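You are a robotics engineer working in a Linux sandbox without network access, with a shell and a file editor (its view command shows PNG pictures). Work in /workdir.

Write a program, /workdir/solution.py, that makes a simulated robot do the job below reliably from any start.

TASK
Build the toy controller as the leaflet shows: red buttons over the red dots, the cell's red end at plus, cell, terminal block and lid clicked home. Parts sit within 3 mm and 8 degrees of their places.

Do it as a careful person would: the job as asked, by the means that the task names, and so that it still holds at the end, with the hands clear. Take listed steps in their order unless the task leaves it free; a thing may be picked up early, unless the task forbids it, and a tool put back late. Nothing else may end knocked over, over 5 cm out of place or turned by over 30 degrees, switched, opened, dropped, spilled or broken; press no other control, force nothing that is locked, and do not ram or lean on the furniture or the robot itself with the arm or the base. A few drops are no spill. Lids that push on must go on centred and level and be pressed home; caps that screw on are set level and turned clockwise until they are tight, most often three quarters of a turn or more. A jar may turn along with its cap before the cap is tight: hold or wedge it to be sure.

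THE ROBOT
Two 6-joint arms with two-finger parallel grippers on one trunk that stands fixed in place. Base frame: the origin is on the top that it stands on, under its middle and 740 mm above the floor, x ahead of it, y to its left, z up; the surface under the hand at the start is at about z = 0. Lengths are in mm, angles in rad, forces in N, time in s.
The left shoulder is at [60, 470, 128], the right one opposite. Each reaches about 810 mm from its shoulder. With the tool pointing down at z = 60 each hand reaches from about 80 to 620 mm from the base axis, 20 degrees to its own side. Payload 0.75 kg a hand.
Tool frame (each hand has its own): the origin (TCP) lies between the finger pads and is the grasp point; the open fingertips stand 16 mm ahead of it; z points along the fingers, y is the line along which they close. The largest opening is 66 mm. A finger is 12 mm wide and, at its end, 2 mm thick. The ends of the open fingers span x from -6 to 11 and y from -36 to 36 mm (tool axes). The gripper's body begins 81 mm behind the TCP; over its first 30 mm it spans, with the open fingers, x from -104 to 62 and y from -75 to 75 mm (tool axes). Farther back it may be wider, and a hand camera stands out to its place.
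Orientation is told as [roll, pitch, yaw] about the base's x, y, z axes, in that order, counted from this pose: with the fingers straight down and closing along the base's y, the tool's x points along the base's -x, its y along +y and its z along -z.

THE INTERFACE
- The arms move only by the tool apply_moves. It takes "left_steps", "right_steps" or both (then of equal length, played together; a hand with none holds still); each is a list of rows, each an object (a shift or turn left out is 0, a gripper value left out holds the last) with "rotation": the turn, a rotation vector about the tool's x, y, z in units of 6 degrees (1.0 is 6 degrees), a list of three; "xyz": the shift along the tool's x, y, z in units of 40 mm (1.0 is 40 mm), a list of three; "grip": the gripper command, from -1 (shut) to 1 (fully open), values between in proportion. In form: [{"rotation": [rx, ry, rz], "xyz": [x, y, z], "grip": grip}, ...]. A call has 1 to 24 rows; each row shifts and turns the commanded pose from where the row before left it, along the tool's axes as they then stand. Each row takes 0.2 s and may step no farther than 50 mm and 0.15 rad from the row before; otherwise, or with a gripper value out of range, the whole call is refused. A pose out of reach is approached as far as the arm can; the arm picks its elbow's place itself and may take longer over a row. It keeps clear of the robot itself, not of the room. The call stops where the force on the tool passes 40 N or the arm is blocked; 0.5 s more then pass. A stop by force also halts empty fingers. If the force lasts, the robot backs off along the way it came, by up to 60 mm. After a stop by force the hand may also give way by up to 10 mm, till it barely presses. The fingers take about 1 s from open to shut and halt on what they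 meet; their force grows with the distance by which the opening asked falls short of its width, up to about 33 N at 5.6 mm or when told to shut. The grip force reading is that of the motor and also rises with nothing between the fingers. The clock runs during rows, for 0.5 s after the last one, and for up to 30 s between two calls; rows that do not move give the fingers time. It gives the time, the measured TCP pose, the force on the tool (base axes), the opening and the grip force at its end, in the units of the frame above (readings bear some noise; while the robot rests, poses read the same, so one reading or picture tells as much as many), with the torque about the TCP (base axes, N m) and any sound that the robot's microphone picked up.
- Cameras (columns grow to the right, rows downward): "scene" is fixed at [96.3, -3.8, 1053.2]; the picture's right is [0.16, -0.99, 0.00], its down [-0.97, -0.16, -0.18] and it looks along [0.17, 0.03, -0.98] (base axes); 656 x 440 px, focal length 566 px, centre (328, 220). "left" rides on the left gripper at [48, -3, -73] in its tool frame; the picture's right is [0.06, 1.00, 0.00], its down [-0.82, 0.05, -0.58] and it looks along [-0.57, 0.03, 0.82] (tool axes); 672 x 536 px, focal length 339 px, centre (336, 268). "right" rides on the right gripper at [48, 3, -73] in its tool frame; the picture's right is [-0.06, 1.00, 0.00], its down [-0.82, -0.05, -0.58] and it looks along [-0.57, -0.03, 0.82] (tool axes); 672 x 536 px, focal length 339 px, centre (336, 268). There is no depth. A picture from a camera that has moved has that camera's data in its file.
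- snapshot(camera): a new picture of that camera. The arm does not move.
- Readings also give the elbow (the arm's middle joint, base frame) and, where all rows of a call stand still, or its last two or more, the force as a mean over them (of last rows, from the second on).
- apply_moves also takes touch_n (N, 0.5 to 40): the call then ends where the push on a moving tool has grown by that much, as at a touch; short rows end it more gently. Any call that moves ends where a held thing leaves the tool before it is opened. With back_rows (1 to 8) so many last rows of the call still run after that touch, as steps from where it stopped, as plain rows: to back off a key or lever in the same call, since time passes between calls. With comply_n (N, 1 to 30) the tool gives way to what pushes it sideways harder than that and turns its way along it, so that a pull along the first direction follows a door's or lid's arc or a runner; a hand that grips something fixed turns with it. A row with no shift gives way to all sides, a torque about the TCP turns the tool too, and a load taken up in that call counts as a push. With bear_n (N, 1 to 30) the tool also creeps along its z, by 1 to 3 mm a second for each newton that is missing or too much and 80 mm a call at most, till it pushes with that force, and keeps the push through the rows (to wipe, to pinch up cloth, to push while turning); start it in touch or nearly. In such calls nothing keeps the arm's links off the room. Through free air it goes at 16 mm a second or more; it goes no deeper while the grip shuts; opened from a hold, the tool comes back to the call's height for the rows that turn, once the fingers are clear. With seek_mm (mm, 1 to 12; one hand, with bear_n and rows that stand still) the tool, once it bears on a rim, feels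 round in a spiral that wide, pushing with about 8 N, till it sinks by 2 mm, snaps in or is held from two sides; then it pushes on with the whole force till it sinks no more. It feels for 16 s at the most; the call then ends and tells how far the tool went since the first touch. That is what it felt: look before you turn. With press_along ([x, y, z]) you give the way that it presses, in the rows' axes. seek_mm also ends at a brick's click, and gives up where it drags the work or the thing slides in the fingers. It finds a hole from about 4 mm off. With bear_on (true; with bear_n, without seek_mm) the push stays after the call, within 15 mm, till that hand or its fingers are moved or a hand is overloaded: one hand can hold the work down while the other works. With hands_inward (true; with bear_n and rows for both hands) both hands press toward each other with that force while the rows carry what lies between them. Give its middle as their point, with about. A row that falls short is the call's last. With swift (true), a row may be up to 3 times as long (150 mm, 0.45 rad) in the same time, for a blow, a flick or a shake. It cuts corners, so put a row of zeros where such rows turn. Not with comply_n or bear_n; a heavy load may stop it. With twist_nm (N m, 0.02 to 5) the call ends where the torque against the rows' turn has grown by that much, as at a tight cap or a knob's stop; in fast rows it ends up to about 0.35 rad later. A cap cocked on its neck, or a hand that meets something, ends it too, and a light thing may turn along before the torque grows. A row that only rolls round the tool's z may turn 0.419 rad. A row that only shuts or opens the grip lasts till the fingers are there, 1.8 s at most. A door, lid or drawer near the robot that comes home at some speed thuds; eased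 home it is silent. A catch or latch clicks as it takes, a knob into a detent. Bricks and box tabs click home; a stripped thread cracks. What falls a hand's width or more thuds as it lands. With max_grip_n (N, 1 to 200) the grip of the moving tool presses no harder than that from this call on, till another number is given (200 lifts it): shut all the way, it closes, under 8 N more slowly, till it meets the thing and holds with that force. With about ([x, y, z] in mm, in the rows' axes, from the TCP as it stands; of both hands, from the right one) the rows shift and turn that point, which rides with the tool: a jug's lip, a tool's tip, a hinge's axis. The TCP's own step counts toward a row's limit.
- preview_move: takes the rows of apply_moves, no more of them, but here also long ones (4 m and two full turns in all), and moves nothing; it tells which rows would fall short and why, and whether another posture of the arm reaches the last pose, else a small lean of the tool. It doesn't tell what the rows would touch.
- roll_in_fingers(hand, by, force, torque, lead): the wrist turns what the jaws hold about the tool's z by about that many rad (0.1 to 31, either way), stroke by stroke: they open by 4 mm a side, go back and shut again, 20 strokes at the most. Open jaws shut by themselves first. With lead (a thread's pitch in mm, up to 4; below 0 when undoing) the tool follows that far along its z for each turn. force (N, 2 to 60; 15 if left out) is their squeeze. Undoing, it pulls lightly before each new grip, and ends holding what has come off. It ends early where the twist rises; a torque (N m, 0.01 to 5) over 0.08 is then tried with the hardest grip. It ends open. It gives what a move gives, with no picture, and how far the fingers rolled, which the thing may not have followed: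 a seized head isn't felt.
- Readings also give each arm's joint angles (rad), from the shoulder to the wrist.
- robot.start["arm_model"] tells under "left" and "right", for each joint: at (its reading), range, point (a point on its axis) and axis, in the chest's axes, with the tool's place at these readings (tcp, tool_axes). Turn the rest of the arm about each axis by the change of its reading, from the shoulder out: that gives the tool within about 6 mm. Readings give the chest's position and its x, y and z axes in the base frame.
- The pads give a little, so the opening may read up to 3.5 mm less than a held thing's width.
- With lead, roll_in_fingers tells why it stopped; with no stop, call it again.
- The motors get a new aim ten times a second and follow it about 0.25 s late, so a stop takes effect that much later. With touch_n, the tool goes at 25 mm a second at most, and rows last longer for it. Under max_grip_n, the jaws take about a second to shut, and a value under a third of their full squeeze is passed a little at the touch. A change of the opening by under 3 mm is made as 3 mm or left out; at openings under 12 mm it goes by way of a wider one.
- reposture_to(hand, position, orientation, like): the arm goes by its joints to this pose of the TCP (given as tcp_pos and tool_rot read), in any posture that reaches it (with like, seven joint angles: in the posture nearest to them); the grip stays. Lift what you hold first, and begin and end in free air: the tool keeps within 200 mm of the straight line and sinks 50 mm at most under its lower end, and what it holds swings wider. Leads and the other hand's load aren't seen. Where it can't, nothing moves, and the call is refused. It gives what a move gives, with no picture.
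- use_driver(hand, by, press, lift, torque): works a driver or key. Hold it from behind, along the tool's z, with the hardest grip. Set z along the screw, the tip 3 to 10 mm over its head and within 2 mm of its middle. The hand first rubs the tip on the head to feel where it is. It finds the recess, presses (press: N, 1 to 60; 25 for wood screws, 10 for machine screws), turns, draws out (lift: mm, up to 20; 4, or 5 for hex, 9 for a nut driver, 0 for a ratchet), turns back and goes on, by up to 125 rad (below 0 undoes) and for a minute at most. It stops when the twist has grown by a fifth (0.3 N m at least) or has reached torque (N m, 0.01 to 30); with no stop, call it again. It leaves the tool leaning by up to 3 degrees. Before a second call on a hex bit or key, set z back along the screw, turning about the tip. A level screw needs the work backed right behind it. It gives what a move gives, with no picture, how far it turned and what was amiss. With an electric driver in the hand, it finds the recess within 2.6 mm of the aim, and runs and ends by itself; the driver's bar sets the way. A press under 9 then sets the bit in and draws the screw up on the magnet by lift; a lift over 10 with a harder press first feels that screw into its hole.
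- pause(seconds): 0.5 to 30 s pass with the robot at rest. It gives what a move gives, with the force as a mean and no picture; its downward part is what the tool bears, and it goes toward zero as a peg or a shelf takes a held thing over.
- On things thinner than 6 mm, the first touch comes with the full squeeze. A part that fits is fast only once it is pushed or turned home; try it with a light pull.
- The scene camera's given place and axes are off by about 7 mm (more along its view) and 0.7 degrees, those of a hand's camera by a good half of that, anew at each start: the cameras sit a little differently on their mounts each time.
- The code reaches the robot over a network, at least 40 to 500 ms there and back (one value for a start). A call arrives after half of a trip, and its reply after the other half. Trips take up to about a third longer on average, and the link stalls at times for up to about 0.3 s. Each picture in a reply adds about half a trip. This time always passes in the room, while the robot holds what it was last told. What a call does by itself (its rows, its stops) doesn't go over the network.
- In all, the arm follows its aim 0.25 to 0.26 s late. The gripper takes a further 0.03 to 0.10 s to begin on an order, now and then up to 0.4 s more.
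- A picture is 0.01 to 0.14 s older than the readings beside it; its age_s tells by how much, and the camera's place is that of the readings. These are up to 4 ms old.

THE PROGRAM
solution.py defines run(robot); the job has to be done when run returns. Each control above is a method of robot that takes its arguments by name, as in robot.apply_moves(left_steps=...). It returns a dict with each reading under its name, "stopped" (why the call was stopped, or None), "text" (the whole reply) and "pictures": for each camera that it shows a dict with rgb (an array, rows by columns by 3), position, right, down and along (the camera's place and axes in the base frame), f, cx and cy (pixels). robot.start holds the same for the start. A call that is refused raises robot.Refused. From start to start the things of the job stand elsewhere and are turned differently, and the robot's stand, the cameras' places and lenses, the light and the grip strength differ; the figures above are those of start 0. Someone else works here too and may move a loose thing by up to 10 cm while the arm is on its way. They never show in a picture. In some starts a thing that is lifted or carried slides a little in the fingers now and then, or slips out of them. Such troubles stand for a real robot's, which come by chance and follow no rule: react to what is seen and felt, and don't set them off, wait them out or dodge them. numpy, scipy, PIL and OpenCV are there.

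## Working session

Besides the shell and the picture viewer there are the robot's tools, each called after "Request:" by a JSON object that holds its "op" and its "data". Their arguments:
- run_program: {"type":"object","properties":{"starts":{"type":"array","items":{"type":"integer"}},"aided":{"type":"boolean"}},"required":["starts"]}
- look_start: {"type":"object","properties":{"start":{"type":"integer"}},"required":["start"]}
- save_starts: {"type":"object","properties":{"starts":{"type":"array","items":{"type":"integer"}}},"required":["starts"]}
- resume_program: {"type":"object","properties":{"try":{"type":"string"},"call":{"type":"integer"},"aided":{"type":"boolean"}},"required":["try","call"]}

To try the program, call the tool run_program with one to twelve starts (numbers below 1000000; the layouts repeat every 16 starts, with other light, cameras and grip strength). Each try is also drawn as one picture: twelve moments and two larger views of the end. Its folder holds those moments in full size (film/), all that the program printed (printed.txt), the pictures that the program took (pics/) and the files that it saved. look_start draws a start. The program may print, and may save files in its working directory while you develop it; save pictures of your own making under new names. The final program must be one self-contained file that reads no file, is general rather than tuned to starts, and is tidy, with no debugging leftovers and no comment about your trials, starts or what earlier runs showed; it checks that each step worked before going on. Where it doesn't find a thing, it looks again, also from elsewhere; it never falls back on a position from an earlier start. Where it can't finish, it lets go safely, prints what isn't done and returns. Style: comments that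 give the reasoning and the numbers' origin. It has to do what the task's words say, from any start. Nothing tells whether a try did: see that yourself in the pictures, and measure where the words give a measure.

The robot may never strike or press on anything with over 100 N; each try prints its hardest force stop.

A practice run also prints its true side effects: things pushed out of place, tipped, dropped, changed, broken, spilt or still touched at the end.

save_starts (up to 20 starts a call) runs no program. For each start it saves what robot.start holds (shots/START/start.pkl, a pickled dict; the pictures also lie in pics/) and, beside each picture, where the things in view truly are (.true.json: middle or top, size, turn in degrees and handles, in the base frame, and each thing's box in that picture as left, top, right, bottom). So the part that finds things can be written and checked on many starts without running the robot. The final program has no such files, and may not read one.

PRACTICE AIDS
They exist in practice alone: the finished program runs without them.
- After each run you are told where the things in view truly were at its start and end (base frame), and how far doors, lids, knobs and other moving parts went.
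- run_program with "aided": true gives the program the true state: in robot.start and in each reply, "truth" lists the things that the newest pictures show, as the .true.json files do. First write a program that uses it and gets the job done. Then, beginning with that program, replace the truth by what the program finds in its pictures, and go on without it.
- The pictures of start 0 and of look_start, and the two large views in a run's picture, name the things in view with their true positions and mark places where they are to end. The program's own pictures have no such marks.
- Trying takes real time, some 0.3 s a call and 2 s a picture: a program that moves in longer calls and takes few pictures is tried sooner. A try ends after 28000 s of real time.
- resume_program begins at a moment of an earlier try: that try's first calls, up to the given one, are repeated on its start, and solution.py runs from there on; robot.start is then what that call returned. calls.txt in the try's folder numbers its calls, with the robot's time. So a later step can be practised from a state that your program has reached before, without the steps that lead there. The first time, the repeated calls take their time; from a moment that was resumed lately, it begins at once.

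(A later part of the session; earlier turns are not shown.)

```bash
cd /workdir && cat src/d_calibration.py src/e_scene.py
```

```text
# ----------------------------------------------------------------------------- calibration

# The hand cameras' nominal places on the tools, as the start's readings give them.
NOMINAL_EYE = {"left": pose([47.78, -2.59, -73.84], Rotation.from_matrix(
                   [[0.0607, -0.8166, -0.574], [0.9982, 0.0498, 0.0346], [0.0003, -0.5751, 0.8181]]).as_matrix()),
               "right": pose([47.68, 2.74, -73.41], Rotation.from_matrix(
                   [[-0.0589, -0.8167, -0.574], [0.9983, -0.0483, -0.0337], [-0.0002, -0.575, 0.8181]]).as_matrix())}
# The robot faces the mat from about 290 mm; the pictures settle where it really stands.
NOMINAL_BASE = pose([-40, -290, 0], rz(np.pi / 2))


def cross_matrix(v):
    return np.cross(np.eye(3), v)


def fingertip_shift(rgb, eye):
    """How far the open fingertips lie from where the camera at `eye` expects them (tool axes)."""
    light = np.log(blur(rgb.sum(2), 1) + 12)
    ends = []
    for s in (-1, 1):
        def corner(back, side, thick):
            section = finger_section(TIP - back)
            return section[side], s * (WIDE_OPEN / 2 + thick * section[2]), TIP - back
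        # The three edges that form each fingertip's outline.
        ends += [(corner(0, 0, 0), corner(0, 1, 0)), (corner(0, 0, 0), corner(20, 0, 0)),
                 (corner(0, 1, 1), corner(20, 1, 1))]
    ends = np.repeat(np.array(ends), 8, 0)
    points = ends[:, 0] + np.tile(np.linspace(0.15, 0.85, 8), 6)[:, None] * (ends[:, 1] - ends[:, 0])
    across = (project(eye, ends[:, 1]) - project(eye, ends[:, 0]))[:, ::-1] * [1, -1]
    core = project(eye, points * [0, 1.05, 0] + [TIP_MIDDLE, 0, TIP - 10])
    outward = across * (np.sign(((project(eye, points) - core) * across).sum(1)) / norm(across))[:, None]

    def sample(pixels):
        return cv2.remap(light, (pixels - 0.5).astype(np.float32), None, cv2.INTER_LINEAR)

    best = np.zeros(3)
    for step, n in ((0.8, 15), (0.2, 6), (0.05, 5)):
        shifts = best + step * np.array(list(itertools.product(range(-n, n + 1), repeat=3)))
        pixels, gap = project(eye, points + shifts[:, None]), outward * max(1, 2 * step)
        best = shifts[np.argmax(np.tanh((sample(pixels + gap) - sample(pixels - gap)) / 0.6).sum(1))]
    return best


class Calibration:
    """Where a tool and its camera truly are for given joint readings, learnt from all its pictures.

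    The unknowns are the joints' zeros, their give per N m, the base's pose and the camera's mount.
    """
    SPREAD = np.r_[0.006, 0.01, 0.01, 0.05, 0.05, 0.05, [0.001] * 3, [0.005] * 3,
                   60, 30, 4, 0.01, 0.01, 0.06, 0.4, 0.4, 0.6, [0.007] * 3]
    READING_NOISE = 0.0007

    def __init__(self, side):
        self.side, self.sightings = side, []
        self.mount = NOMINAL_EYE[side]
        self.set(np.zeros(24))
        self.covariance = np.diag(self.SPREAD ** 2)

    def set(self, errors):
        self.errors = errors
        self.base = nudged(NOMINAL_BASE, errors[12:18])
        self.eye = nudged(np.eye(4), errors[18:]) @ self.mount

    def joint_errors(self, q):
        return self.errors[:6] + self.errors[6:12] * joint_loads(self.side, q)

    def tool(self, q):
        return self.base @ chain(self.side, q + self.joint_errors(q))[0]

    def rough_joints(self, tools):
        """Readings for many tool poses at once, leaving out the slight give of the joints."""
        return solve_joints(self.side, inverse(self.base) @ tools) - self.errors[:6]

    def joints(self, tool):
        q = self.rough_joints(tool)
        return q - self.errors[6:12] * joint_loads(self.side, q)

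    def linearised(self, q):
        """The camera's pose, and the nudge that each unknown gives it."""
        loads = joint_loads(self.side, q)
        tool, axes, at = chain(self.side, q + self.errors[:6] + self.errors[6:12] * loads)
        tool, axes, at = self.base @ tool, axes @ self.base[:3, :3].T, apply(self.base, at)
        camera = tool @ self.eye
        by_joints = np.vstack([np.cross(axes, camera[:3, 3] - at).T, axes.T])
        by_base, by_mount = np.eye(6), np.eye(6)
        by_base[:3, 3:] = -cross_matrix(camera[:3, 3] - self.base[:3, 3])
        by_mount[:3, 3:] = -cross_matrix(self.eye[:3, 3])
        return camera, np.hstack([by_joints, by_joints * loads, by_base, np.kron(np.eye(2), tool[:3, :3]) @ by_mount])

    def predict(self, q):
        """The camera's pose and how uncertain its place is (mm)."""
        camera, J = self.linearised(q)
        return camera, np.sqrt(np.trace(J[:3] @ self.covariance @ J[:3].T))

    def learn(self, q, camera, covariance):
        self.sightings.append((q, camera, covariance + np.diag([0.1] * 3 + [0.0004] * 3) ** 2))
        early = len(self.sightings) < 8
        for _ in range(4 if early else 1):
            H = np.diag(self.SPREAD ** -2)
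            g = -H @ self.errors
            for q, camera, covariance in self.sightings:
                expected, J = self.linearised(q)
                weight = np.linalg.inv(covariance + self.READING_NOISE ** 2 * J[:, :6] @ J[:, :6].T)
                miss = difference(camera, expected)
                if not early:       # a stray sighting must not spoil the rest
                    weight = weight / (1 + miss @ weight @ miss / 60)
                H, g = H + J.T @ weight @ J, g + J.T @ weight @ miss
            self.covariance = np.linalg.inv(H)
            self.set(self.errors + self.covariance @ g)


def squares_off(rgb, camera):
    """By how many whole squares the camera is misplaced, going by the housing's red dots."""
    red = (rgb[..., 0] > 1.55 * rgb[..., 1]) & (rgb[..., 0] > 1.4 * rgb[..., 2]) & (rgb[..., 0] > 50)
    _, _, stats, middles = cv2.connectedComponentsWithStats(red.view(np.uint8))
    middles = middles[1:][stats[1:, cv2.CC_STAT_AREA] >= 8]
    if len(middles) < 4:
        return None
    gaps = (DOTS[:, None] - on_plane(camera, middles + 0.5, FLOOR)).reshape(-1, 3)
    squares = np.round(gaps / GRID_PITCH) * GRID_PITCH + 0.0
    shifts, votes = np.unique(squares[norm(gaps - squares) < 2], axis=0, return_counts=True)
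    return shifts[np.argmax(votes)] if len(votes) and votes.max() >= 4 else None


# ----------------------------------------------------------------------------- the kinds of part

def edge_points(faces, spacing):
    points = []
    for corners, _, _ in faces:
        for a, b in zip(corners, np.roll(corners, 1, 0)):
            points += list(np.linspace(a, b, int(norm(b - a) / spacing) + 2))
    points = np.array(points)
    return points[np.unique((points / spacing * 2).round(), axis=0, return_index=True)[1]]


QUARTER = np.pi / 2
ON_ANY_FACE = [np.eye(3), rx(QUARTER), rx(-QUARTER), ry(QUARTER), ry(-QUARTER), rx(np.pi)]


class Kind:
    """A kind of part: its shape, the weight of each colour in finding it, the ways it may lie."""

    def __init__(self, name, faces, colours, rests, unseen=()):
        self.name, self.model, self.colours, self.rests = name, Model(faces), colours, rests
        self.colour = next(iter(colours))
        self.solid = faces + list(unseen)
        self.edges = edge_points(self.solid, 5)
        self.radius = norm(self.model.points).max()
        self.weights = np.array([[weight * (material == colour) for colour, weight in colours.items()]
                                 for material in self.model.materials], np.float32)
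        self.resting = np.array([rz(yaw) @ rest for rest in rests for yaw in np.arange(24) * 15 * DEG])


SWITCH = Kind("switch", switch_faces(), {"black": 1, "red": 3}, ON_ANY_FACE[:5] + [rx(np.pi) @ ry(-8 * DEG)])
TERMINAL = Kind("terminal block", terminal_faces(), {"green": 1, "steel": 1.5}, ON_ANY_FACE)
# A pad may also rest on an edge of its cap and the end of its stem.
PAD = Kind("key pad", pad_faces(), {"wood": 1},
           [np.eye(3), rx(QUARTER), ry(QUARTER), rx(np.pi), rx(69 * DEG), ry(63 * DEG)])
CELL = Kind("cell", cell_faces(), {"blue": 1, "red": 1}, [np.eye(3)])
LID = Kind("lid", lid_faces(), {"wood": 1, "white": 0.5}, [np.eye(3)], block(None, span(102), span(48), (-7, 0)))
COLLARS = DOTS * [1, 1, 0] + 2 * UP
STAND = Model(stand_faces())
PAD_IN_STAND = pose([0, 0, MAT_TOP + 16])
FULL_STAND = Model(stand_faces() + moved(pad_faces(), PAD_IN_STAND))
# For a part that leans on something: every direction of its z, about 22 degrees apart, and every turn.
TUMBLED = np.array([rz(2.4 * k) @ ry(np.arccos(1 - (k + 0.5) / 40)) @ rz(turn)
                    for k in range(80) for turn in np.arange(16) * 22.5 * DEG])


class Part:
    def __init__(self, kind, where, views=(), merit=1.0):
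        self.kind, self.where, self.views, self.merit = kind, where, list(views), merit
        self.place = None       # the place where it is fitted, once it is
        self.on_its_way = False
        self.failures = []      # (arm, tool pose) of each attempt on it that failed
        self.inspections = 0

    def best_views(self, *more):
        """Up to three of its views: the nearest, then those that add most by their direction."""
        views = self.views + list(more)
        lines = np.array([view.camera[:3, 3] for view in views]).reshape(-1, 3) - self.where[:3, 3]
        novelty, chosen = np.ones(len(views)), []
        for _ in range(min(3, len(views))):
            k = np.argmax(novelty / norm(lines))
            chosen.append(views[k])
            novelty = np.minimum(novelty, norm(unit(lines) - unit(lines[k])))
        return chosen

    def wanted_sight(self):
        """A direction in which the part should yet be seen before its pose is trusted, or None."""
        if self.kind is LID or self.inspections >= 3:
            return None
        lines = np.array([view.camera[:3, 3] for view in self.views]).reshape(-1, 3) - self.where[:3, 3]
        if self.kind is TERMINAL:       # only its screws and its holes tell which way round it lies
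            for axis in (self.where[:3, 2], -self.where[:3, 1]):
                if not (abs(lines @ axis) / norm(lines) ** 2 > 0.5 / 210).any():
                    return -unit(axis * np.sign(axis[2] + 0.3) * (-1) ** self.inspections * [1, 1, 0] + UP)
        if len(lines) < 2 or self.merit < 0.7:
            sights = np.array([rz(k + 0.4 * self.inspections) @ [0.57, 0, -0.82] for k in range(6)])
            return sights[np.argmin((-unit(lines) @ sights.T).max(0, initial=-1))]
        return None

    def grudge(self, arms):
        """cost[arm, grasp] for being like a grasp that has failed on this part."""
        tools = self.where @ GRASPS[self.kind].tools
        cost = np.full((len(arms), len(tools)), 0.5 * len(self.failures))
        for arm, tool in self.failures:
            cost[arms.index(arm)] += 0.6 * (norm(tools[:, :3, :3] - tool[:3, :3], (1, 2)) < 0.4)
        return cost


# ----------------------------------------------------------------------------- heights

MAP_LOW, MAP_SIZE = np.array([-600, -380]), np.array([1200, 840])      # 1 mm a cell


def stamp(heights, faces, where=np.eye(4)):
    for corners, normal, _ in moved(faces, where):
        if normal[2] > 0.05:
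            cells = np.round((corners[:, :2] - MAP_LOW) * 16).astype(np.int32)
            low, high = np.maximum(cells.min(0) // 16 - 1, 0), cells.max(0) // 16 + 3
            patch = heights[low[1]:high[1], low[0]:high[0]]
            if patch.size:
                face = cv2.fillConvexPoly(np.zeros_like(patch), cells - 16 * low, float(corners[:, 2].max()), shift=4)
                np.maximum(patch, face, out=patch)
    return heights


def height_at(heights, points):
    x, y = (np.clip((points[..., k] + (0.5 - MAP_LOW[k])).astype(np.int32), 0, MAP_SIZE[k] - 1) for k in (0, 1))
    return heights[y, x]


def widen(heights, by):
    return cv2.dilate(heights, cv2.getStructuringElement(cv2.MORPH_ELLIPSE, (2 * by + 1,) * 2))


COARSE_MAP = np.dstack([*np.meshgrid(*(np.arange(1, n, 3) + low for low, n in zip(MAP_LOW, MAP_SIZE))),
                        np.zeros(MAP_SIZE[::-1] // 3)])
LEAFLET_X = np.array([-90, 395])
GROUND = stamp(np.zeros(MAP_SIZE[::-1], np.float32), FIXTURES.faces + shell_faces())


# ----------------------------------------------------------------------------- finding parts

PITCH = 1.1     # mm a pixel of the templates


def template(kind, where, camera, window, scale):
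    """Weights that reward the part's colours within its outline and its main colour's absence round it."""
    shades = render(kind.model, inverse(camera) @ where, window, scale)[0]
    weights = kind.weights[shades]
    weights[grow(shades, 2) & (shades == 0), 0] = -0.4
    return weights


def patch_round(kind, view, point, radius):
    """The view's evidence for this kind round a point, with the window and scale that it is cut at."""
    scale = apply(inverse(view.camera), point)[2] / FOCAL / PITCH
    half = int(1.25 * radius / PITCH) + 3
    middle = project(view.camera, point)
    to_picture = np.c_[np.eye(2) / scale, middle - (half - 0.5) / scale - 0.5]
    patch = cv2.warpAffine(view.evidence[kind], to_picture, (2 * half, 2 * half),
                           flags=cv2.INTER_LINEAR | cv2.WARP_INVERSE_MAP)
    return patch.reshape(2 * half, 2 * half, -1), (*(middle - half / scale), *(middle + half / scale)), scale


def agreement(kind, where, view):
    """The evidence that the view gives for this pose, and the most that it could give."""
    patch, window, scale = patch_round(kind, view, where[:3, 3], kind.radius)
    weights = template(kind, where, view.camera, window, scale)
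    return (weights * patch).sum(), abs(weights * patch).sum() + 1


def merit_of(kind, where, view):
    return np.divide(*agreement(kind, where, view))


def misfit(model, where, view, painting="painted"):
    """How unlike the picture the model's painting is (or the bare background, painted in its stead)."""
    shown = imitate(model, where, view, 0.5)
    if shown is None:
        return 2.0
    return np.log(((shown["real"] - shown[painting]) ** 2).sum(-1)[shown["used"]] / 200 + 1).mean()


def guesses(kind, seed, views, rotations, ground, most):
    """The best poses near the seed, of all in which the part, so turned, touches the ground."""
    shifts = np.array(list(itertools.product(np.arange(-12, 13) * 1.3, np.arange(-12, 13) * 1.3, [0])))
    places = np.empty((len(rotations), len(shifts), 3), np.float32)
    for k, axes in enumerate(rotations):
        outline = (kind.edges @ axes.T).astype(np.float32)
        places[k] = seed + shifts
        places[k, :, 2] = (height_at(ground, places[k, :, None] + outline) - outline[:, 2]).max(1)
    scores = np.zeros(places.shape[:2])
    for view in views:
        _, window, scale = patch_round(kind, view, seed, kind.radius)
        templates = np.array([template(kind, pose(seed, axes), view.camera, window, scale) for axes in rotations])
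        patch = patch_round(kind, view, seed, kind.radius + 20)[0]
        slid = np.lib.stride_tricks.sliding_window_view(patch, templates.shape[1:])[:, :, 0]
        maps = np.tensordot(templates, slid, ((1, 2, 3), (2, 3, 4)))
        cells = (project(view.camera, places) - project(view.camera, seed)) * scale + len(slid) // 2
        u, v = np.moveaxis(np.clip(cells.round().astype(int), 0, len(slid) - 1), -1, 0)
        scores += maps[np.arange(len(rotations))[:, None], v, u]
    found = []
    for k in np.argsort(-scores.max(1))[:12 * most]:
        if all(norm(rotvec(rotations[k] @ other[:3, :3].T)) > 0.5 for other in found):
            found.append(pose(places[k, scores[k].argmax()], rotations[k]))
    return found[:most]


def examine(kind, seed, views, ground):
    """The part that explains these views best round the seed."""
    def judged(where, handicap):
        evidence, most = np.sum([agreement(kind, where, view) for view in views], 0)
        unlike = np.mean([misfit(kind.model, where, view) for view in views])
        return evidence * np.exp(-0.5 * unlike) * handicap, Part(kind, where, views, evidence / most)

    softens = (2, 2, 1.5, 1, 1, 0)
    results = [judged(fit(kind.model, guess, views, [3, 3, 0.4, 0.01, 0.01, 0.2], softens), 1)
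               for guess in guesses(kind, seed, views, kind.resting, ground, 4)]
    best = max(results, key=lambda result: result[0])[1]
    uneven = np.ptp(height_at(ground, apply(best.where, 1.4 * kind.edges))) > 2
    if best.merit < (0.9 if uneven else 0.65) and len(views) > 1:
        results += [judged(fit(kind.model, guess, views, [3, 3, 3, 0.2, 0.2, 0.2], (2,) + softens), 0.94)
                    for guess in guesses(kind, best.where[:3, 3], views[:2], TUMBLED[::1 + 15 * (kind is CELL)], ground, 6)]
    return max(results, key=lambda result: result[0])[1]


def blobs(mask, camera, height):
    """Middles and areas (mm2) of a mask's patches, taken to lie at this height."""
    _, _, stats, middles = cv2.connectedComponentsWithStats(mask.astype(np.uint8))
    points = on_plane(camera, middles[1:] + 0.5, height)
    return points, stats[1:, cv2.CC_STAT_AREA] * (apply(inverse(camera), points)[:, 2] / FOCAL) ** 2


class Scene:
    """What is known of the table: the parts, and how high things stand on it."""

    def __init__(self):
        self.parts = []
        self.missed = []        # (kind, spot) where a part was last known before it went missing
        self.post = NOMINAL_BASE[:2, 3]
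        self.cloth_votes, self.leaflet_feet = np.zeros((2, *COARSE_MAP.shape[:2])), []

    def note_surroundings(self, view):
        """Off the mat stand a leaflet (white) and cloths (orange, yellow); both are to be kept clear of."""
        seen = view.shows(COARSE_MAP) & (norm(COARSE_MAP - view.camera[:3, 3]) < 420)
        u, v = project(view.camera, COARSE_MAP[seen]).astype(int).T
        self.cloth_votes[:, seen] += [view.likeness["cloth"][v, u] > 0, view.likeness["cloth"][v, u] <= 0]
        white = np.zeros(seen.shape, np.uint8)
        white[seen] = (view.likeness["white"][v, u] > 0) & (COARSE_MAP[seen, 1] > MAT_Y[1] + 8)
        first = white.argmax(0)
        # A column's first white cell is the leaflet's foot only if the bare table before it is seen.
        columns = np.nonzero(white.any(0) & seen[first - 3, np.arange(len(first))])[0]
        self.leaflet_feet += [y for x, y, _ in COARSE_MAP[first[columns], columns] if y < 300 and x < LEAFLET_X[1]]

    def far_edge(self, x):
        """Where the open table ends. Till the leaflet is seen, it may stand right behind the mat."""
        if not LEAFLET_X[0] < x < LEAFLET_X[1]:
            return MAT_Y[1] + 90
        return np.percentile(self.leaflet_feet, 25) - 7 if len(self.leaflet_feet) > 30 else MAT_Y[1] + 15

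    def surroundings(self):
        cloth = cv2.morphologyEx((self.cloth_votes[0] > 3 * self.cloth_votes[1]).view(np.uint8), cv2.MORPH_CLOSE, np.ones((7, 7)))
        cloth = cv2.resize(cloth, MAP_SIZE.tolist(), interpolation=cv2.INTER_NEAREST)
        heights = np.clip(1.5 * (cv2.distanceTransform(cloth, cv2.DIST_L2, 3) - 3), 0, 60)
        # The leaflet is an A3 sheet that leans back by 30 degrees.
        sheet = np.clip(1.75 * (np.arange(MAP_SIZE[1]) + MAP_LOW[1] - self.far_edge(0)), 0, 270)
        behind = slice(*(LEAFLET_X - MAP_LOW[0]))
        heights[:, behind] = np.maximum(heights[:, behind], sheet[:, None])
        return cv2.circle(heights, (self.post - MAP_LOW).astype(int).tolist(), 50, 400, -1)

    def heights(self, but=None):
        heights = np.maximum(GROUND, self.surroundings())
        for part in self.parts:
            if part is not but:
                stamp(heights, part.kind.solid, part.where)
        return heights

    def loose(self, kind):
        return [part for part in self.parts if part.kind is kind and part.place is None]

    def ground(self):
        heights = GROUND.copy()
        for part in self.parts:
            if part.place is not None or part.kind is LID:
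                stamp(heights, part.kind.solid, part.where)
        return heights

    def weigh(self, view):
        """Gives the view its evidence for each kind; what is fixed or fitted speaks for no loose part."""
        materials = np.array(FIXTURES.materials)
        explained = {colour: (materials == colour)[view.fixtures[0]] for colour in view.likeness}
        view.evidence = {}
        for kind in (LID, CELL, TERMINAL, SWITCH, PAD):
            view.evidence[kind] = np.dstack([
                np.minimum(view.likeness[colour], ~grow(explained[colour], 2)) * view.usable for colour in kind.colours])
            if kind is LID:
                for part in self.parts:
                    if part.place is not None or part.kind is LID:
                        for colour in part.kind.colours:
                            explained[colour] |= silhouette(part.kind.model, part.where, view.camera)

    def find_lid(self, view, focus):
        """The lid is see-through; it is found by the pattern of its eight collars."""
        for lid in self.loose(LID):
            seen = view.shows(apply(lid.where, COLLARS)).sum() * (norm((lid.where - view.camera)[:3, 3]) < 330)
            if seen < 5 and lid is not focus:
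                return
            self.parts.remove(lid)
            slack = 1 + 9 * (lid.where[2, 3] > WALL_TOP)        # on the housing it may lie askew
            where = fit(LID.model, lid.where, [view], [3, 3, 0.3 * slack, 0.003 * slack, 0.003 * slack, 0.05], (3, 2, 2, 1, 1, 0))
            if merit_of(LID, where, view) > 0.5:
                self.parts.append(Part(LID, where, [view]))
                self.parts[-1].failures = lid.failures
                return
            self.missed.append((LID, lid.where[:3, 3]))
        points, areas = blobs(view.likeness["wood"] * view.usable > 0, view.camera, MAT_TOP + 8)
        points = points[(areas > 40) & (areas < 230) & (points[:, 1] < 290) & (norm(points - view.camera[:3, 3]) < 380)]
        best = 4.3, None
        for yaw in np.arange(-60, 60) * 1.5 * DEG:
            middles = (points[:, None] - COLLARS @ rz(yaw).T).reshape(-1, 3)
            votes = np.exp(-(norm(middles[:, None] - middles) / 4) ** 4).sum(1)
            if len(votes) and votes.max() > best[0]:
                best = votes.max(), pose([*middles[votes.argmax(), :2], MAT_TOP + 7], rz(yaw))
        if best[1] is not None:
            where = fit(LID.model, best[1], [view], [3, 3, 0.3, 0.003, 0.003, 0.05])
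            if merit_of(LID, where, view) > 0.5:
                self.parts.append(Part(LID, where, [view]))

    def update(self, view, focus=None):
        """Checks the known parts against a new view and looks for others; `focus` is examined afresh."""
        self.weigh(view)
        if not any(part.kind is LID and part.place is not None for part in self.parts):
            self.find_lid(view, focus)
            self.weigh(view)
        self.note_surroundings(view)
        ground = self.ground()
        for kind in (CELL, TERMINAL, SWITCH, PAD):
            self.update_kind(kind, view, ground, focus)
        del view.likeness       # views are kept, and this is most of their bulk

    def update_kind(self, kind, view, ground, focus):
        def plain(where):
            return norm(where[:3, 3] - view.camera[:3, 3]) < 330 and view.shows(apply(where, kind.edges)).mean() > 0.85

        def in_reach(point):
            return plain(pose(point + 10 * UP)) or any(norm((old.where[:3, 3] - point)[:2]) < 15 for old in earlier)

        def add(part):
            for old in self.loose(kind) + earlier:
                if norm((old.where - part.where)[:2, 3]) < 9:
                    part.failures, part.on_its_way, part.inspections = old.failures, old.on_its_way, old.inspections
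                    if old in self.parts:
                        self.parts.remove(old)
            self.parts.append(part)

        earlier = []
        for part in self.loose(kind):
            if plain(part.where) or part is focus and view.shows(apply(part.where, kind.edges)).mean() > 0.5:
                if merit_of(kind, part.where, view) < 0.7 or part is focus:
                    self.parts.remove(part)
                    earlier.append(part)
                else:
                    part.views = part.best_views(view)
        if kind is PAD:
            for stand in STANDS:
                if plain(stand @ PAD_IN_STAND) and misfit(FULL_STAND, stand, view) < 0.7 * misfit(STAND, stand, view):
                    add(Part(PAD, stand @ PAD_IN_STAND, [view]))
        left = (view.evidence[kind][..., :1 + (kind is not TERMINAL)] > 0).any(-1)
        for part in self.loose(kind):
            left &= ~grow(silhouette(kind.model, part.where, view.camera), 4)
        tried = []
        while True:
            points, areas = blobs(cv2.morphologyEx(left.view(np.uint8), cv2.MORPH_OPEN, np.ones((4, 4))), view.camera, 17)
            seeds = [point for point, area in zip(points, areas) if 70 < area < 2000 and abs(point[0]) < 425
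                     and -190 < point[1] < self.far_edge(point[0]) and in_reach(point) and all(norm(point - t) > 3 for t in tried)]
            if not seeds:
                break
            tried.append(seeds[0])
            nearby = [old for old in earlier if norm((old.where[:3, 3] - seeds[0])[:2]) < 22]
            for views in [[view] + old.best_views() for old in nearby if old.views][:1] + [[view]]:
                part = examine(kind, seeds[0], views, ground)
                stands_out = misfit(kind.model, part.where, view, "background") - misfit(kind.model, part.where, view)
                if part.merit > 0.5 and stands_out > 0.3:
                    add(part)
                    left &= ~grow(silhouette(kind.model, part.where, view.camera), 4)
                    break
        self.missed += [(kind, old.where[:3, 3]) for old in earlier
                        if all(norm((old.where - part.where)[:2, 3]) > 22 for part in self.loose(kind))]
```

```bash
cd /workdir && cat src/f_arm.py src/g_plan.py
```

```text
# ----------------------------------------------------------------------------- one arm

class Trouble(Exception):
    """A step went wrong; the job looks again and takes that step afresh."""


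def between(a, b, share):
    return nudged(a, share * difference(b, a))


def rows_needed(a, b, mm, rad):
    step = difference(b, a)
    return max(1, int(np.ceil(max(norm(step[:3]) / mm, norm(step[3:]) / rad))))


class Arm:
    """Moves one hand to true poses, allowing for its joints' friction, and takes its pictures."""

    def __init__(self, robot, side):
        self.robot, self.side = robot, side
        self.calibration = Calibration(side)
        self.gains = np.ones(3, np.float32)
        self.held, self.clicks = None, 0
        self.read(robot.start)
        self.aim, self.heading, self.in_step = self.q, np.zeros(6), False
        # Each joint comes to rest off its aim by: bias + give * load - friction * way it last went.
        self.lag_terms = np.c_[[0, 1, 1.5, 0, 0, 0], [0, 2.5, 2.4, 0, 2.3, 0], [5, 11, 8.8, 2.2, 3, 4.8]] / 1000
        self.lag_doubt = np.array([np.diag([0.003, 0.001, 0.3 * friction]) ** 2 for friction in self.lag_terms[:, 2]])

    def read(self, reply):
        """The joint angles and the tool's pose are read with independent noise, so both are used."""
        axes = Rotation.from_euler("xyz", reply[f"{self.side}_tool_rot"]).as_matrix() @ FINGERS_DOWN
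        angles = np.delete(reply[f"{self.side}_joint angles"], 2) * JOINT_SIGN[self.side]
        other = solve_joints(self.side, pose(reply[f"{self.side}_tcp_pos"], axes))
        self.q = self.reading = np.where(abs(other - angles) < 0.01, (angles + other) / 2, angles)
        self.opening, self.reply = reply[f"{self.side}_opening"], reply
        self.clicks += "click" in reply["text"]

    @property
    def tool(self):
        return self.calibration.tool(self.q)

    def lag_features(self, q, heading):
        return np.c_[np.ones(6), joint_loads(self.side, q), -heading]

    def lag(self, q, heading):
        return (self.lag_terms * self.lag_features(q, heading)).sum(1)

    def learn_lag(self, joints):
        features, surprise = self.lag_features(self.q, self.heading), self.q - self.aim - self.lag(self.q, self.heading)
        for j in np.nonzero(joints)[0]:
            spread = self.lag_doubt[j] @ features[j]
            gain = spread / (features[j] @ spread + 0.002 ** 2)
            self.lag_terms[j] += gain * surprise[j]
            self.lag_doubt[j] -= np.outer(gain, spread)

    def jump(self, q):
        """Goes to an absolute aim, which also tells us again what the robot's own aim is."""
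        heading = np.sign(q - self.q)
        aim = q - self.lag(q, heading)
        T = chain(self.side, aim)[0]
        self.read(self.robot.reposture_to(
            hand=self.side, position=T[:3, 3].tolist(), like=np.insert(aim * JOINT_SIGN[self.side], 2, 0).tolist(),
            orientation=Rotation.from_matrix(T[:3, :3] @ FINGERS_DOWN).as_euler("xyz").tolist()))
        self.aim, self.heading, self.in_step = aim, heading, not self.reply["stopped"]

    def follow(self, goals, opening=None, **options):
        """Passes through these joint readings, one a row. Gives why it stopped short, or None."""
        start, q, heading, aims = self.q, self.q, self.heading, [self.aim]
        unexplained = start - self.aim - self.lag(start, heading)
        for goal in goals:
            moves = abs(goal - q) > 0.0007
            heading, q = np.where(moves, np.sign(goal - q), heading), np.where(moves, goal, q)
            # What the lag's model missed stays much the same while a joint goes on a little the same way.
            unexplained = unexplained * (heading == self.heading)
            aims.append(q - self.lag(q, heading) - unexplained * np.exp(-((q - start) / 0.1) ** 2))
        rows, corners = [], [chain(self.side, aim)[0] for aim in aims]
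        for a, b in zip(corners, corners[1:]):
            n = rows_needed(a, b, 49, 0.148)
            for k in range(n):
                step = inverse(between(a, b, k / n)) @ between(a, b, (k + 1) / n)
                rows.append({"xyz": (step[:3, 3] / 40).tolist(), "rotation": (rotvec(step[:3, :3]) / (6 * DEG)).tolist()})
        if opening is not None:
            rows[0]["grip"] = grip_value(opening)
        for k in range(0, len(rows), 24):
            self.read(self.robot.apply_moves(**{f"{self.side}_steps": rows[k:k + 24]}, **options))
            short = [words for words in ("out of reach", "would meet") if words in self.reply["text"]]
            if self.reply["stopped"] or short:
                self.aim, self.heading, self.in_step = self.q, np.zeros(6), False
                return self.reply["stopped"] or short[0]
        self.aim, self.heading = aims[-1], heading
        if self.in_step and not options:
            self.learn_lag((abs(q - start) > 0.01) & (abs(self.q - q) < 0.02))
        return None

    def joints(self, tool):
        q = self.calibration.joints(tool)
        if np.isnan(q).any():
            raise Trouble("a pose is out of reach")
        return q

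    def straight(self, start, goal, mm):
        n = rows_needed(start, goal, mm, 0.11)
        return [self.joints(between(start, goal, (k + 1) / n)) for k in range(n)]

    def rise(self, mm):
        """Goes straight up from wherever the robot's own aim is."""
        up = chain(self.side, self.q)[0][2, :3]
        self.read(self.robot.apply_moves(**{f"{self.side}_steps": [{"xyz": (up * mm / 4 / 40).tolist()}] * 4}))
        self.in_step = False

    def push(self, newtons):
        """Bears straight down with this force."""
        down = -chain(self.side, self.q)[0][2, :3]
        self.read(self.robot.apply_moves(**{f"{self.side}_steps": [{}] * 10}, bear_n=newtons, press_along=down.tolist()))
        self.aim, self.heading, self.in_step = self.q, np.zeros(6), False

    def grip(self, opening):
        self.read(self.robot.apply_moves(**{f"{self.side}_steps": [{"grip": grip_value(opening)}]}))

    def find_fingertips(self, pictures):
        """Corrects the camera's mount. In the mean of several pictures only the fingers stay sharp."""
        nominal = NOMINAL_EYE[self.side]
        self.calibration.mount = shifted(nominal, -fingertip_shift(np.mean(pictures, 0, np.float32), nominal))
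        self.calibration.set(self.calibration.errors)

    def look(self):
        picture = self.robot.snapshot(camera=self.side)["pictures"][self.side]
        told = solve_joints(self.side, pose(picture["position"], np.c_[picture["right"], picture["down"], picture["along"]])
                            @ inverse(NOMINAL_EYE[self.side]))
        reading = np.where(abs(told - self.reading) < 0.01, (told + self.reading) / 2, self.reading)
        rgb = np.asarray(picture["rgb"], np.float32)
        camera, doubt = self.calibration.predict(reading)
        fingers = render(Model(finger_faces(self.opening, 85)), inverse(self.calibration.eye))[0] > 0
        usable = ~grow(fingers, 4)
        mat = bare_mat(rgb, ~grow(fingers, 10), camera, min(doubt, 30))
        if mat.sum() > 4000:
            self.gains = MAT_COLOUR / np.median(rgb[mat], 0)
        found = camera_from_grid(rgb, ~grow(~mat, 3), camera, doubt > 2)
        rgb, self.q = rgb * self.gains, reading
        if found:
            measured, covariance = found
            if doubt > 4:
                shift = squares_off(rgb, measured)
            else:
                shift = np.round((camera[:3, 3] - measured[:3, 3]) / GRID_PITCH) * GRID_PITCH * [1, 1, 0]
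            if shift is not None and norm(measured[:3, 3] + shift - camera[:3, 3]) < 3 + 3 * doubt:
                camera = shifted(measured, shift)
                self.calibration.learn(reading, camera, covariance)
                self.q = self.joints(camera @ inverse(self.calibration.eye))
        view = View(camera, rgb, usable)
        view.doubt = self.calibration.predict(reading)[1]
        return view


def grip_value(opening):
    return float(np.clip(2 * opening / WIDE_OPEN - 1, -1, 1))


# ----------------------------------------------------------------------------- room for the hand

def finger_points():
    """Points on both fingers: their place with the jaws shut, and their share of the way out."""
    points = []
    for back in (0, 3, 7, 12, 18, 25, 33, 42, 52, 64, 78):
        x0, x1, thick = finger_section(TIP - back)
        for x, s in itertools.product(np.linspace(x0, x1, 4 if back < 20 else 3), (-1, 1)):
            points += [(x, s * thick, TIP - back, s, 1), (x, s * thick / 2, TIP - back, s, 0.5)]
            if back < 10:
                points.append((x, s * 1.5, TIP - back, s, 0))
    return np.array(points, np.float32)


FINGER_POINTS = finger_points()
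# The underside of the gripper's body with the camera, and its sides up toward the wrist.
BODY_POINTS = np.array(
    [(x, y, -81) for x in np.linspace(-104, 30, 9) for y in np.linspace(-75, 75, 9) if x > -50 or abs(y) < 60]
    + [(x, y, z) for x in (46, 62) for y in (-25, 0, 25) for z in (-78, -111)]
    + [(x, y, z) for x, y in ((-104, 0), (60, 0), (0, -75), (0, 75)) for z in (-111, -150)], np.float32)
GAP = 4.5       # between each open finger and the part; the hand arrives within about 2 mm


class Room:
    """Heights of all that the hand must keep clear of, widened for the fingers and for the body."""

    def __init__(self, heights, margin=1):
        self.heights, self.for_fingers, self.for_body = heights, widen(heights, margin), widen(heights, margin + 9)

    def over(self, tools, points, heights):
        placed = points @ tools[:, :3, :3].astype(np.float32).swapaxes(1, 2) + tools[:, None, :3, 3].astype(np.float32)
        return (placed[..., 2] - height_at(heights, placed)).min(1)

    def clearance(self, tools, widths, gap=GAP):
        """How far each tool pose may sink before it touches; the body is given 7 mm more."""
        fingers = np.tile(FINGER_POINTS[:, :3], (len(tools), 1, 1))
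        fingers[..., 1] += FINGER_POINTS[:, 3] * (np.reshape(widths, (-1, 1)) / 2 + gap * FINGER_POINTS[:, 4])
        return np.minimum(self.over(tools, fingers, self.for_fingers), self.over(tools, BODY_POINTS, self.for_body) - 7)


def strain(arm, tools):
    """A cost that grows toward the joints' limits, where the arm is least exact; infinite beyond."""
    q = arm.calibration.rough_joints(tools)
    spare = np.nan_to_num(np.minimum(q - JOINT_LOW, JOINT_HIGH - q), nan=-1)
    cost = np.exp(-abs(spare) / [0.1, 0.1, 0.2, 0.1, 0.05, 0.15]).sum(-1) + 2 * np.exp(-abs(spare[..., 4] + q[..., 4]) / 0.4)
    return np.where((spare > 0).all(-1), cost, np.inf)


def raised(tools, by):
    return tools + pose(by * UP) - np.eye(4)


# ----------------------------------------------------------------------------- grasps

class Grasps:
    """The ways to hold a kind of part: tool poses in the part's frame, with widths and costs."""

    def __init__(self, pairs):
        """Each pair of faces is (frame, width, half length, half height); the jaws close along its y."""
        rows = []
        for frame, width, half_x, half_z in pairs:
            face = np.array([(x, 0, z) for x in np.arange(0.5 - half_x, half_x) for z in np.arange(0.5 - half_z, half_z)])
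            slides = (0, -0.4 * half_x, 0.4 * half_x) if half_x > 10 else (0,)
            for angle, turn, depth, slide in itertools.product(np.arange(36) * 10 * DEG, (0, np.pi), (-1.5, 0, 1.5, 3, 4.5), slides):
                tool = pose([slide, 0, 0], ry(angle) @ rz(turn)) @ pose([-TIP_MIDDLE, 0, depth - TIP])
                x, _, z = apply(inverse(tool), face).T
                # The fingers must have a hold even if they come 1.5 mm short.
                held = (z < TIP - 1.5) & (x > finger_section(z)[0]) & (x < finger_section(z)[1])
                if held.sum() >= 15:
                    cost = 22 / held.sum() + 0.05 * abs(face[held, 0].mean()) + 0.03 * abs(slide) + 0.004 * width
                    rows.append((frame @ tool, width, cost))
        self.tools, self.widths, self.costs = (np.array(column) for column in zip(*rows))


ACROSS, LENGTHWISE, FROM_TOP = np.eye(4), pose(axes=rz(QUARTER)), pose(axes=rx(QUARTER))
# Round things touch the fingers along a line, taken as a strip 4 mm wide. No finger goes on a button.
GRASPS = {SWITCH: Grasps([(ACROSS, 9.7, 14, 8), (LENGTHWISE, 27.8, 5, 8)]),
          TERMINAL: Grasps([(ACROSS, 10.8, 11, 7.5), (LENGTHWISE, 21.8, 5.5, 7.5), (FROM_TOP, 14.8, 11, 5.5)]),
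          PAD: Grasps([(ACROSS, 13, 11, 4), (LENGTHWISE, 22, 6.5, 4), (shifted(FROM_TOP, -6 * UP), 20, 5, 2)]),
          CELL: Grasps([(ACROSS, 14.1, 15, 2)]),
          LID: Grasps([(pose([0, 0, 7.25], rz(k * 15 * DEG)), 21.8, 2, 7) for k in range(12)])}
HOVER = 45.0
STOP_COST = 1.5
# How a part may be put down on the way, and the extra cost where it is apt to topple or roll.
PUT_DOWN = {SWITCH: zip(ON_ANY_FACE, (0, 0, 0, 1, 1)), TERMINAL: zip(ON_ANY_FACE, (0, 0, 0, 1, 1, 0)),
            PAD: [(rx(QUARTER), 0), (rx(-QUARTER), 0), (rx(np.pi), 0), (np.eye(3), 3)], CELL: [(np.eye(3), 3)], LID: []}
PUT_DOWN = {kind: list(ways) for kind, ways in PUT_DOWN.items()}


def grasp_costs(kind, poses, arms, room, tilt_weight):
    """cost[pose, arm, grasp] of having the hand on a part that lies at one of these poses."""
    grasps = GRASPS[kind]
    costs = np.full((len(poses), len(arms), len(grasps.tools)), np.inf)
    for row, where in zip(costs, poses):
        tools = where @ grasps.tools
        tilt = np.arccos(np.clip(-tools[:, 2, 2], -1, 1))
        few = np.nonzero((tilt < 56 * DEG) & (abs(tools[:, 2, 1]) < 0.65))[0]
        reach = np.array([np.maximum(strain(arm, tools[few]), strain(arm, raised(tools[few], HOVER))) for arm in arms])
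        reached = np.isfinite(reach).any(0)
        few, reach = few[reached], reach[:, reached]
        if len(few):
            clear = room.clearance(tools[few], grasps.widths[few])
            cost = tilt_weight * (tilt[few] / (40 * DEG)) ** 2 + 3 * np.exp(-np.maximum(clear, -5) / 1.2)
            row[:, few] = reach + np.where(clear > -1, cost + 2 * abs(tools[few, 2, 1]), np.inf)
    return costs


def free_spots(room, part):
    """Bare, level spots for putting a part down: some near it, some before the housing for both hands."""
    spots = [(x, -112) for x in range(-105, 106, 35)]
    spots += sorted(itertools.product((-300, -255, -210, -165, 160, 210, 260, 300), (-45, 20, 90, 130)),
                    key=lambda spot: norm(spot - (part.where[:2, 3] + [0, 30]) / 2))
    disc = np.array(list(itertools.product(range(-26, 27, 2), repeat=2)))
    disc = disc[norm(disc) < 27]
    level = [(*spot, height_at(room.heights, np.array(spot))) for spot in spots
             if np.ptp(height_at(room.heights, spot + disc)) < 0.5]
    return [spot for spot in level if spot[1] < MAT_Y[0]] + [spot for spot in level if spot[1] > MAT_Y[0]][:4]


class Plan:
    """The next carry of a part: with which arm and grasp, and to which pose (a place's, or a stop's)."""

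    def __init__(self, cost, part, arm, grasp, goal, place=None):
        self.cost, self.part, self.arm, self.goal, self.place = cost, part, arm, goal, place
        self.grasp, self.tool, self.width = grasp, GRASPS[part.kind].tools[grasp], GRASPS[part.kind].widths[grasp]


def plan_carry(part, places, arms, room, with_stops):
    """The cheapest way to any of the places: straight there, or by stops that turn the part or hand it over."""
    kind = part.kind
    goals = [(place, way) for place in places for way in place.ways]
    taking = grasp_costs(kind, [part.where], arms, room, 0.3)[0] + GRASPS[kind].costs + part.grudge(arms)
    fitting = grasp_costs(kind, [way for _, way in goals], arms, room, 1.2)
    onward, targets = fitting, goals
    if with_stops and PUT_DOWN[kind]:
        stops, extra = zip(*[(pose([x, y, z - (kind.edges @ rest[2]).min()], rz(k * 30 * DEG) @ rest), cost)
                             for x, y, z in free_spots(room, part) for rest, cost in PUT_DOWN[kind] for k in range(12)])
        at_stops = grasp_costs(kind, stops, arms, room, 0.3)
        for _ in range(3):
            rest_of_way = (at_stops + GRASPS[kind].costs + onward.min(0)).min((1, 2)) + extra + STOP_COST
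            onward = np.concatenate([fitting, at_stops + rest_of_way[:, None, None]])
        targets = goals + [(None, stop) for stop in stops]
    total = taking + onward
    target, arm, grasp = np.unravel_index(total.argmin(), total.shape)
    return Plan(total.min(), part, arms[arm], grasp, targets[target][1], targets[target][0])


# ----------------------------------------------------------------------------- the places

class Place:
    """Where a part belongs. Its underside meets the rim `depth` over its seat; it is let go `short` of it."""

    def __init__(self, name, kind, seat, depth, short=0.0, clicks=False):
        self.name, self.kind, self.seat, self.depth, self.short, self.clicks = name, kind, seat, depth, short, clicks
        self.turns = [np.eye(4)] + [pose(axes=rz(np.pi))] * (kind in (LID, PAD))
        self.ways = [raised(seat, short) @ turn for turn in self.turns]


LID_SEAT = pose([0, 0, WALL_TOP + 3])
BUTTON_TOP = FLOOR + 18.4
SIDES = ["left"] * 4 + ["right"] * 4
SWITCH_PLACES = [Place(f"{side} switch {k % 4 + 1}", SWITCH, arm @ pose([23, 0, FLOOR + 7.9]), POCKET_TOP - FLOOR)
                 for k, (side, arm) in enumerate(zip(SIDES, ARMS_OF_CROSSES))]
PAD_PLACES = [Place(f"{side} key pad {k % 4 + 1}", PAD, arm @ pose([30, 0, BUTTON_TOP + 16], rz(QUARTER)), 10.8, 1.5)
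              for k, (side, arm) in enumerate(zip(SIDES, ARMS_OF_CROSSES))]
# The leaflet's steps. The cell is let go early, since the fingers would meet the rails of its holder.
STEPS = [[Place("cell", CELL, pose([0, -24, FLOOR + 7]), 12.0, 3.0, clicks=True)],
         [Place("terminal block", TERMINAL, pose([0, 24, FLOOR + 7.4]), 5.0, clicks=True)],
         SWITCH_PLACES[:4], SWITCH_PLACES[4:], [Place("lid", LID, LID_SEAT, 4.0, clicks=True)],
         PAD_PLACES[:4], PAD_PLACES[4:]]
```

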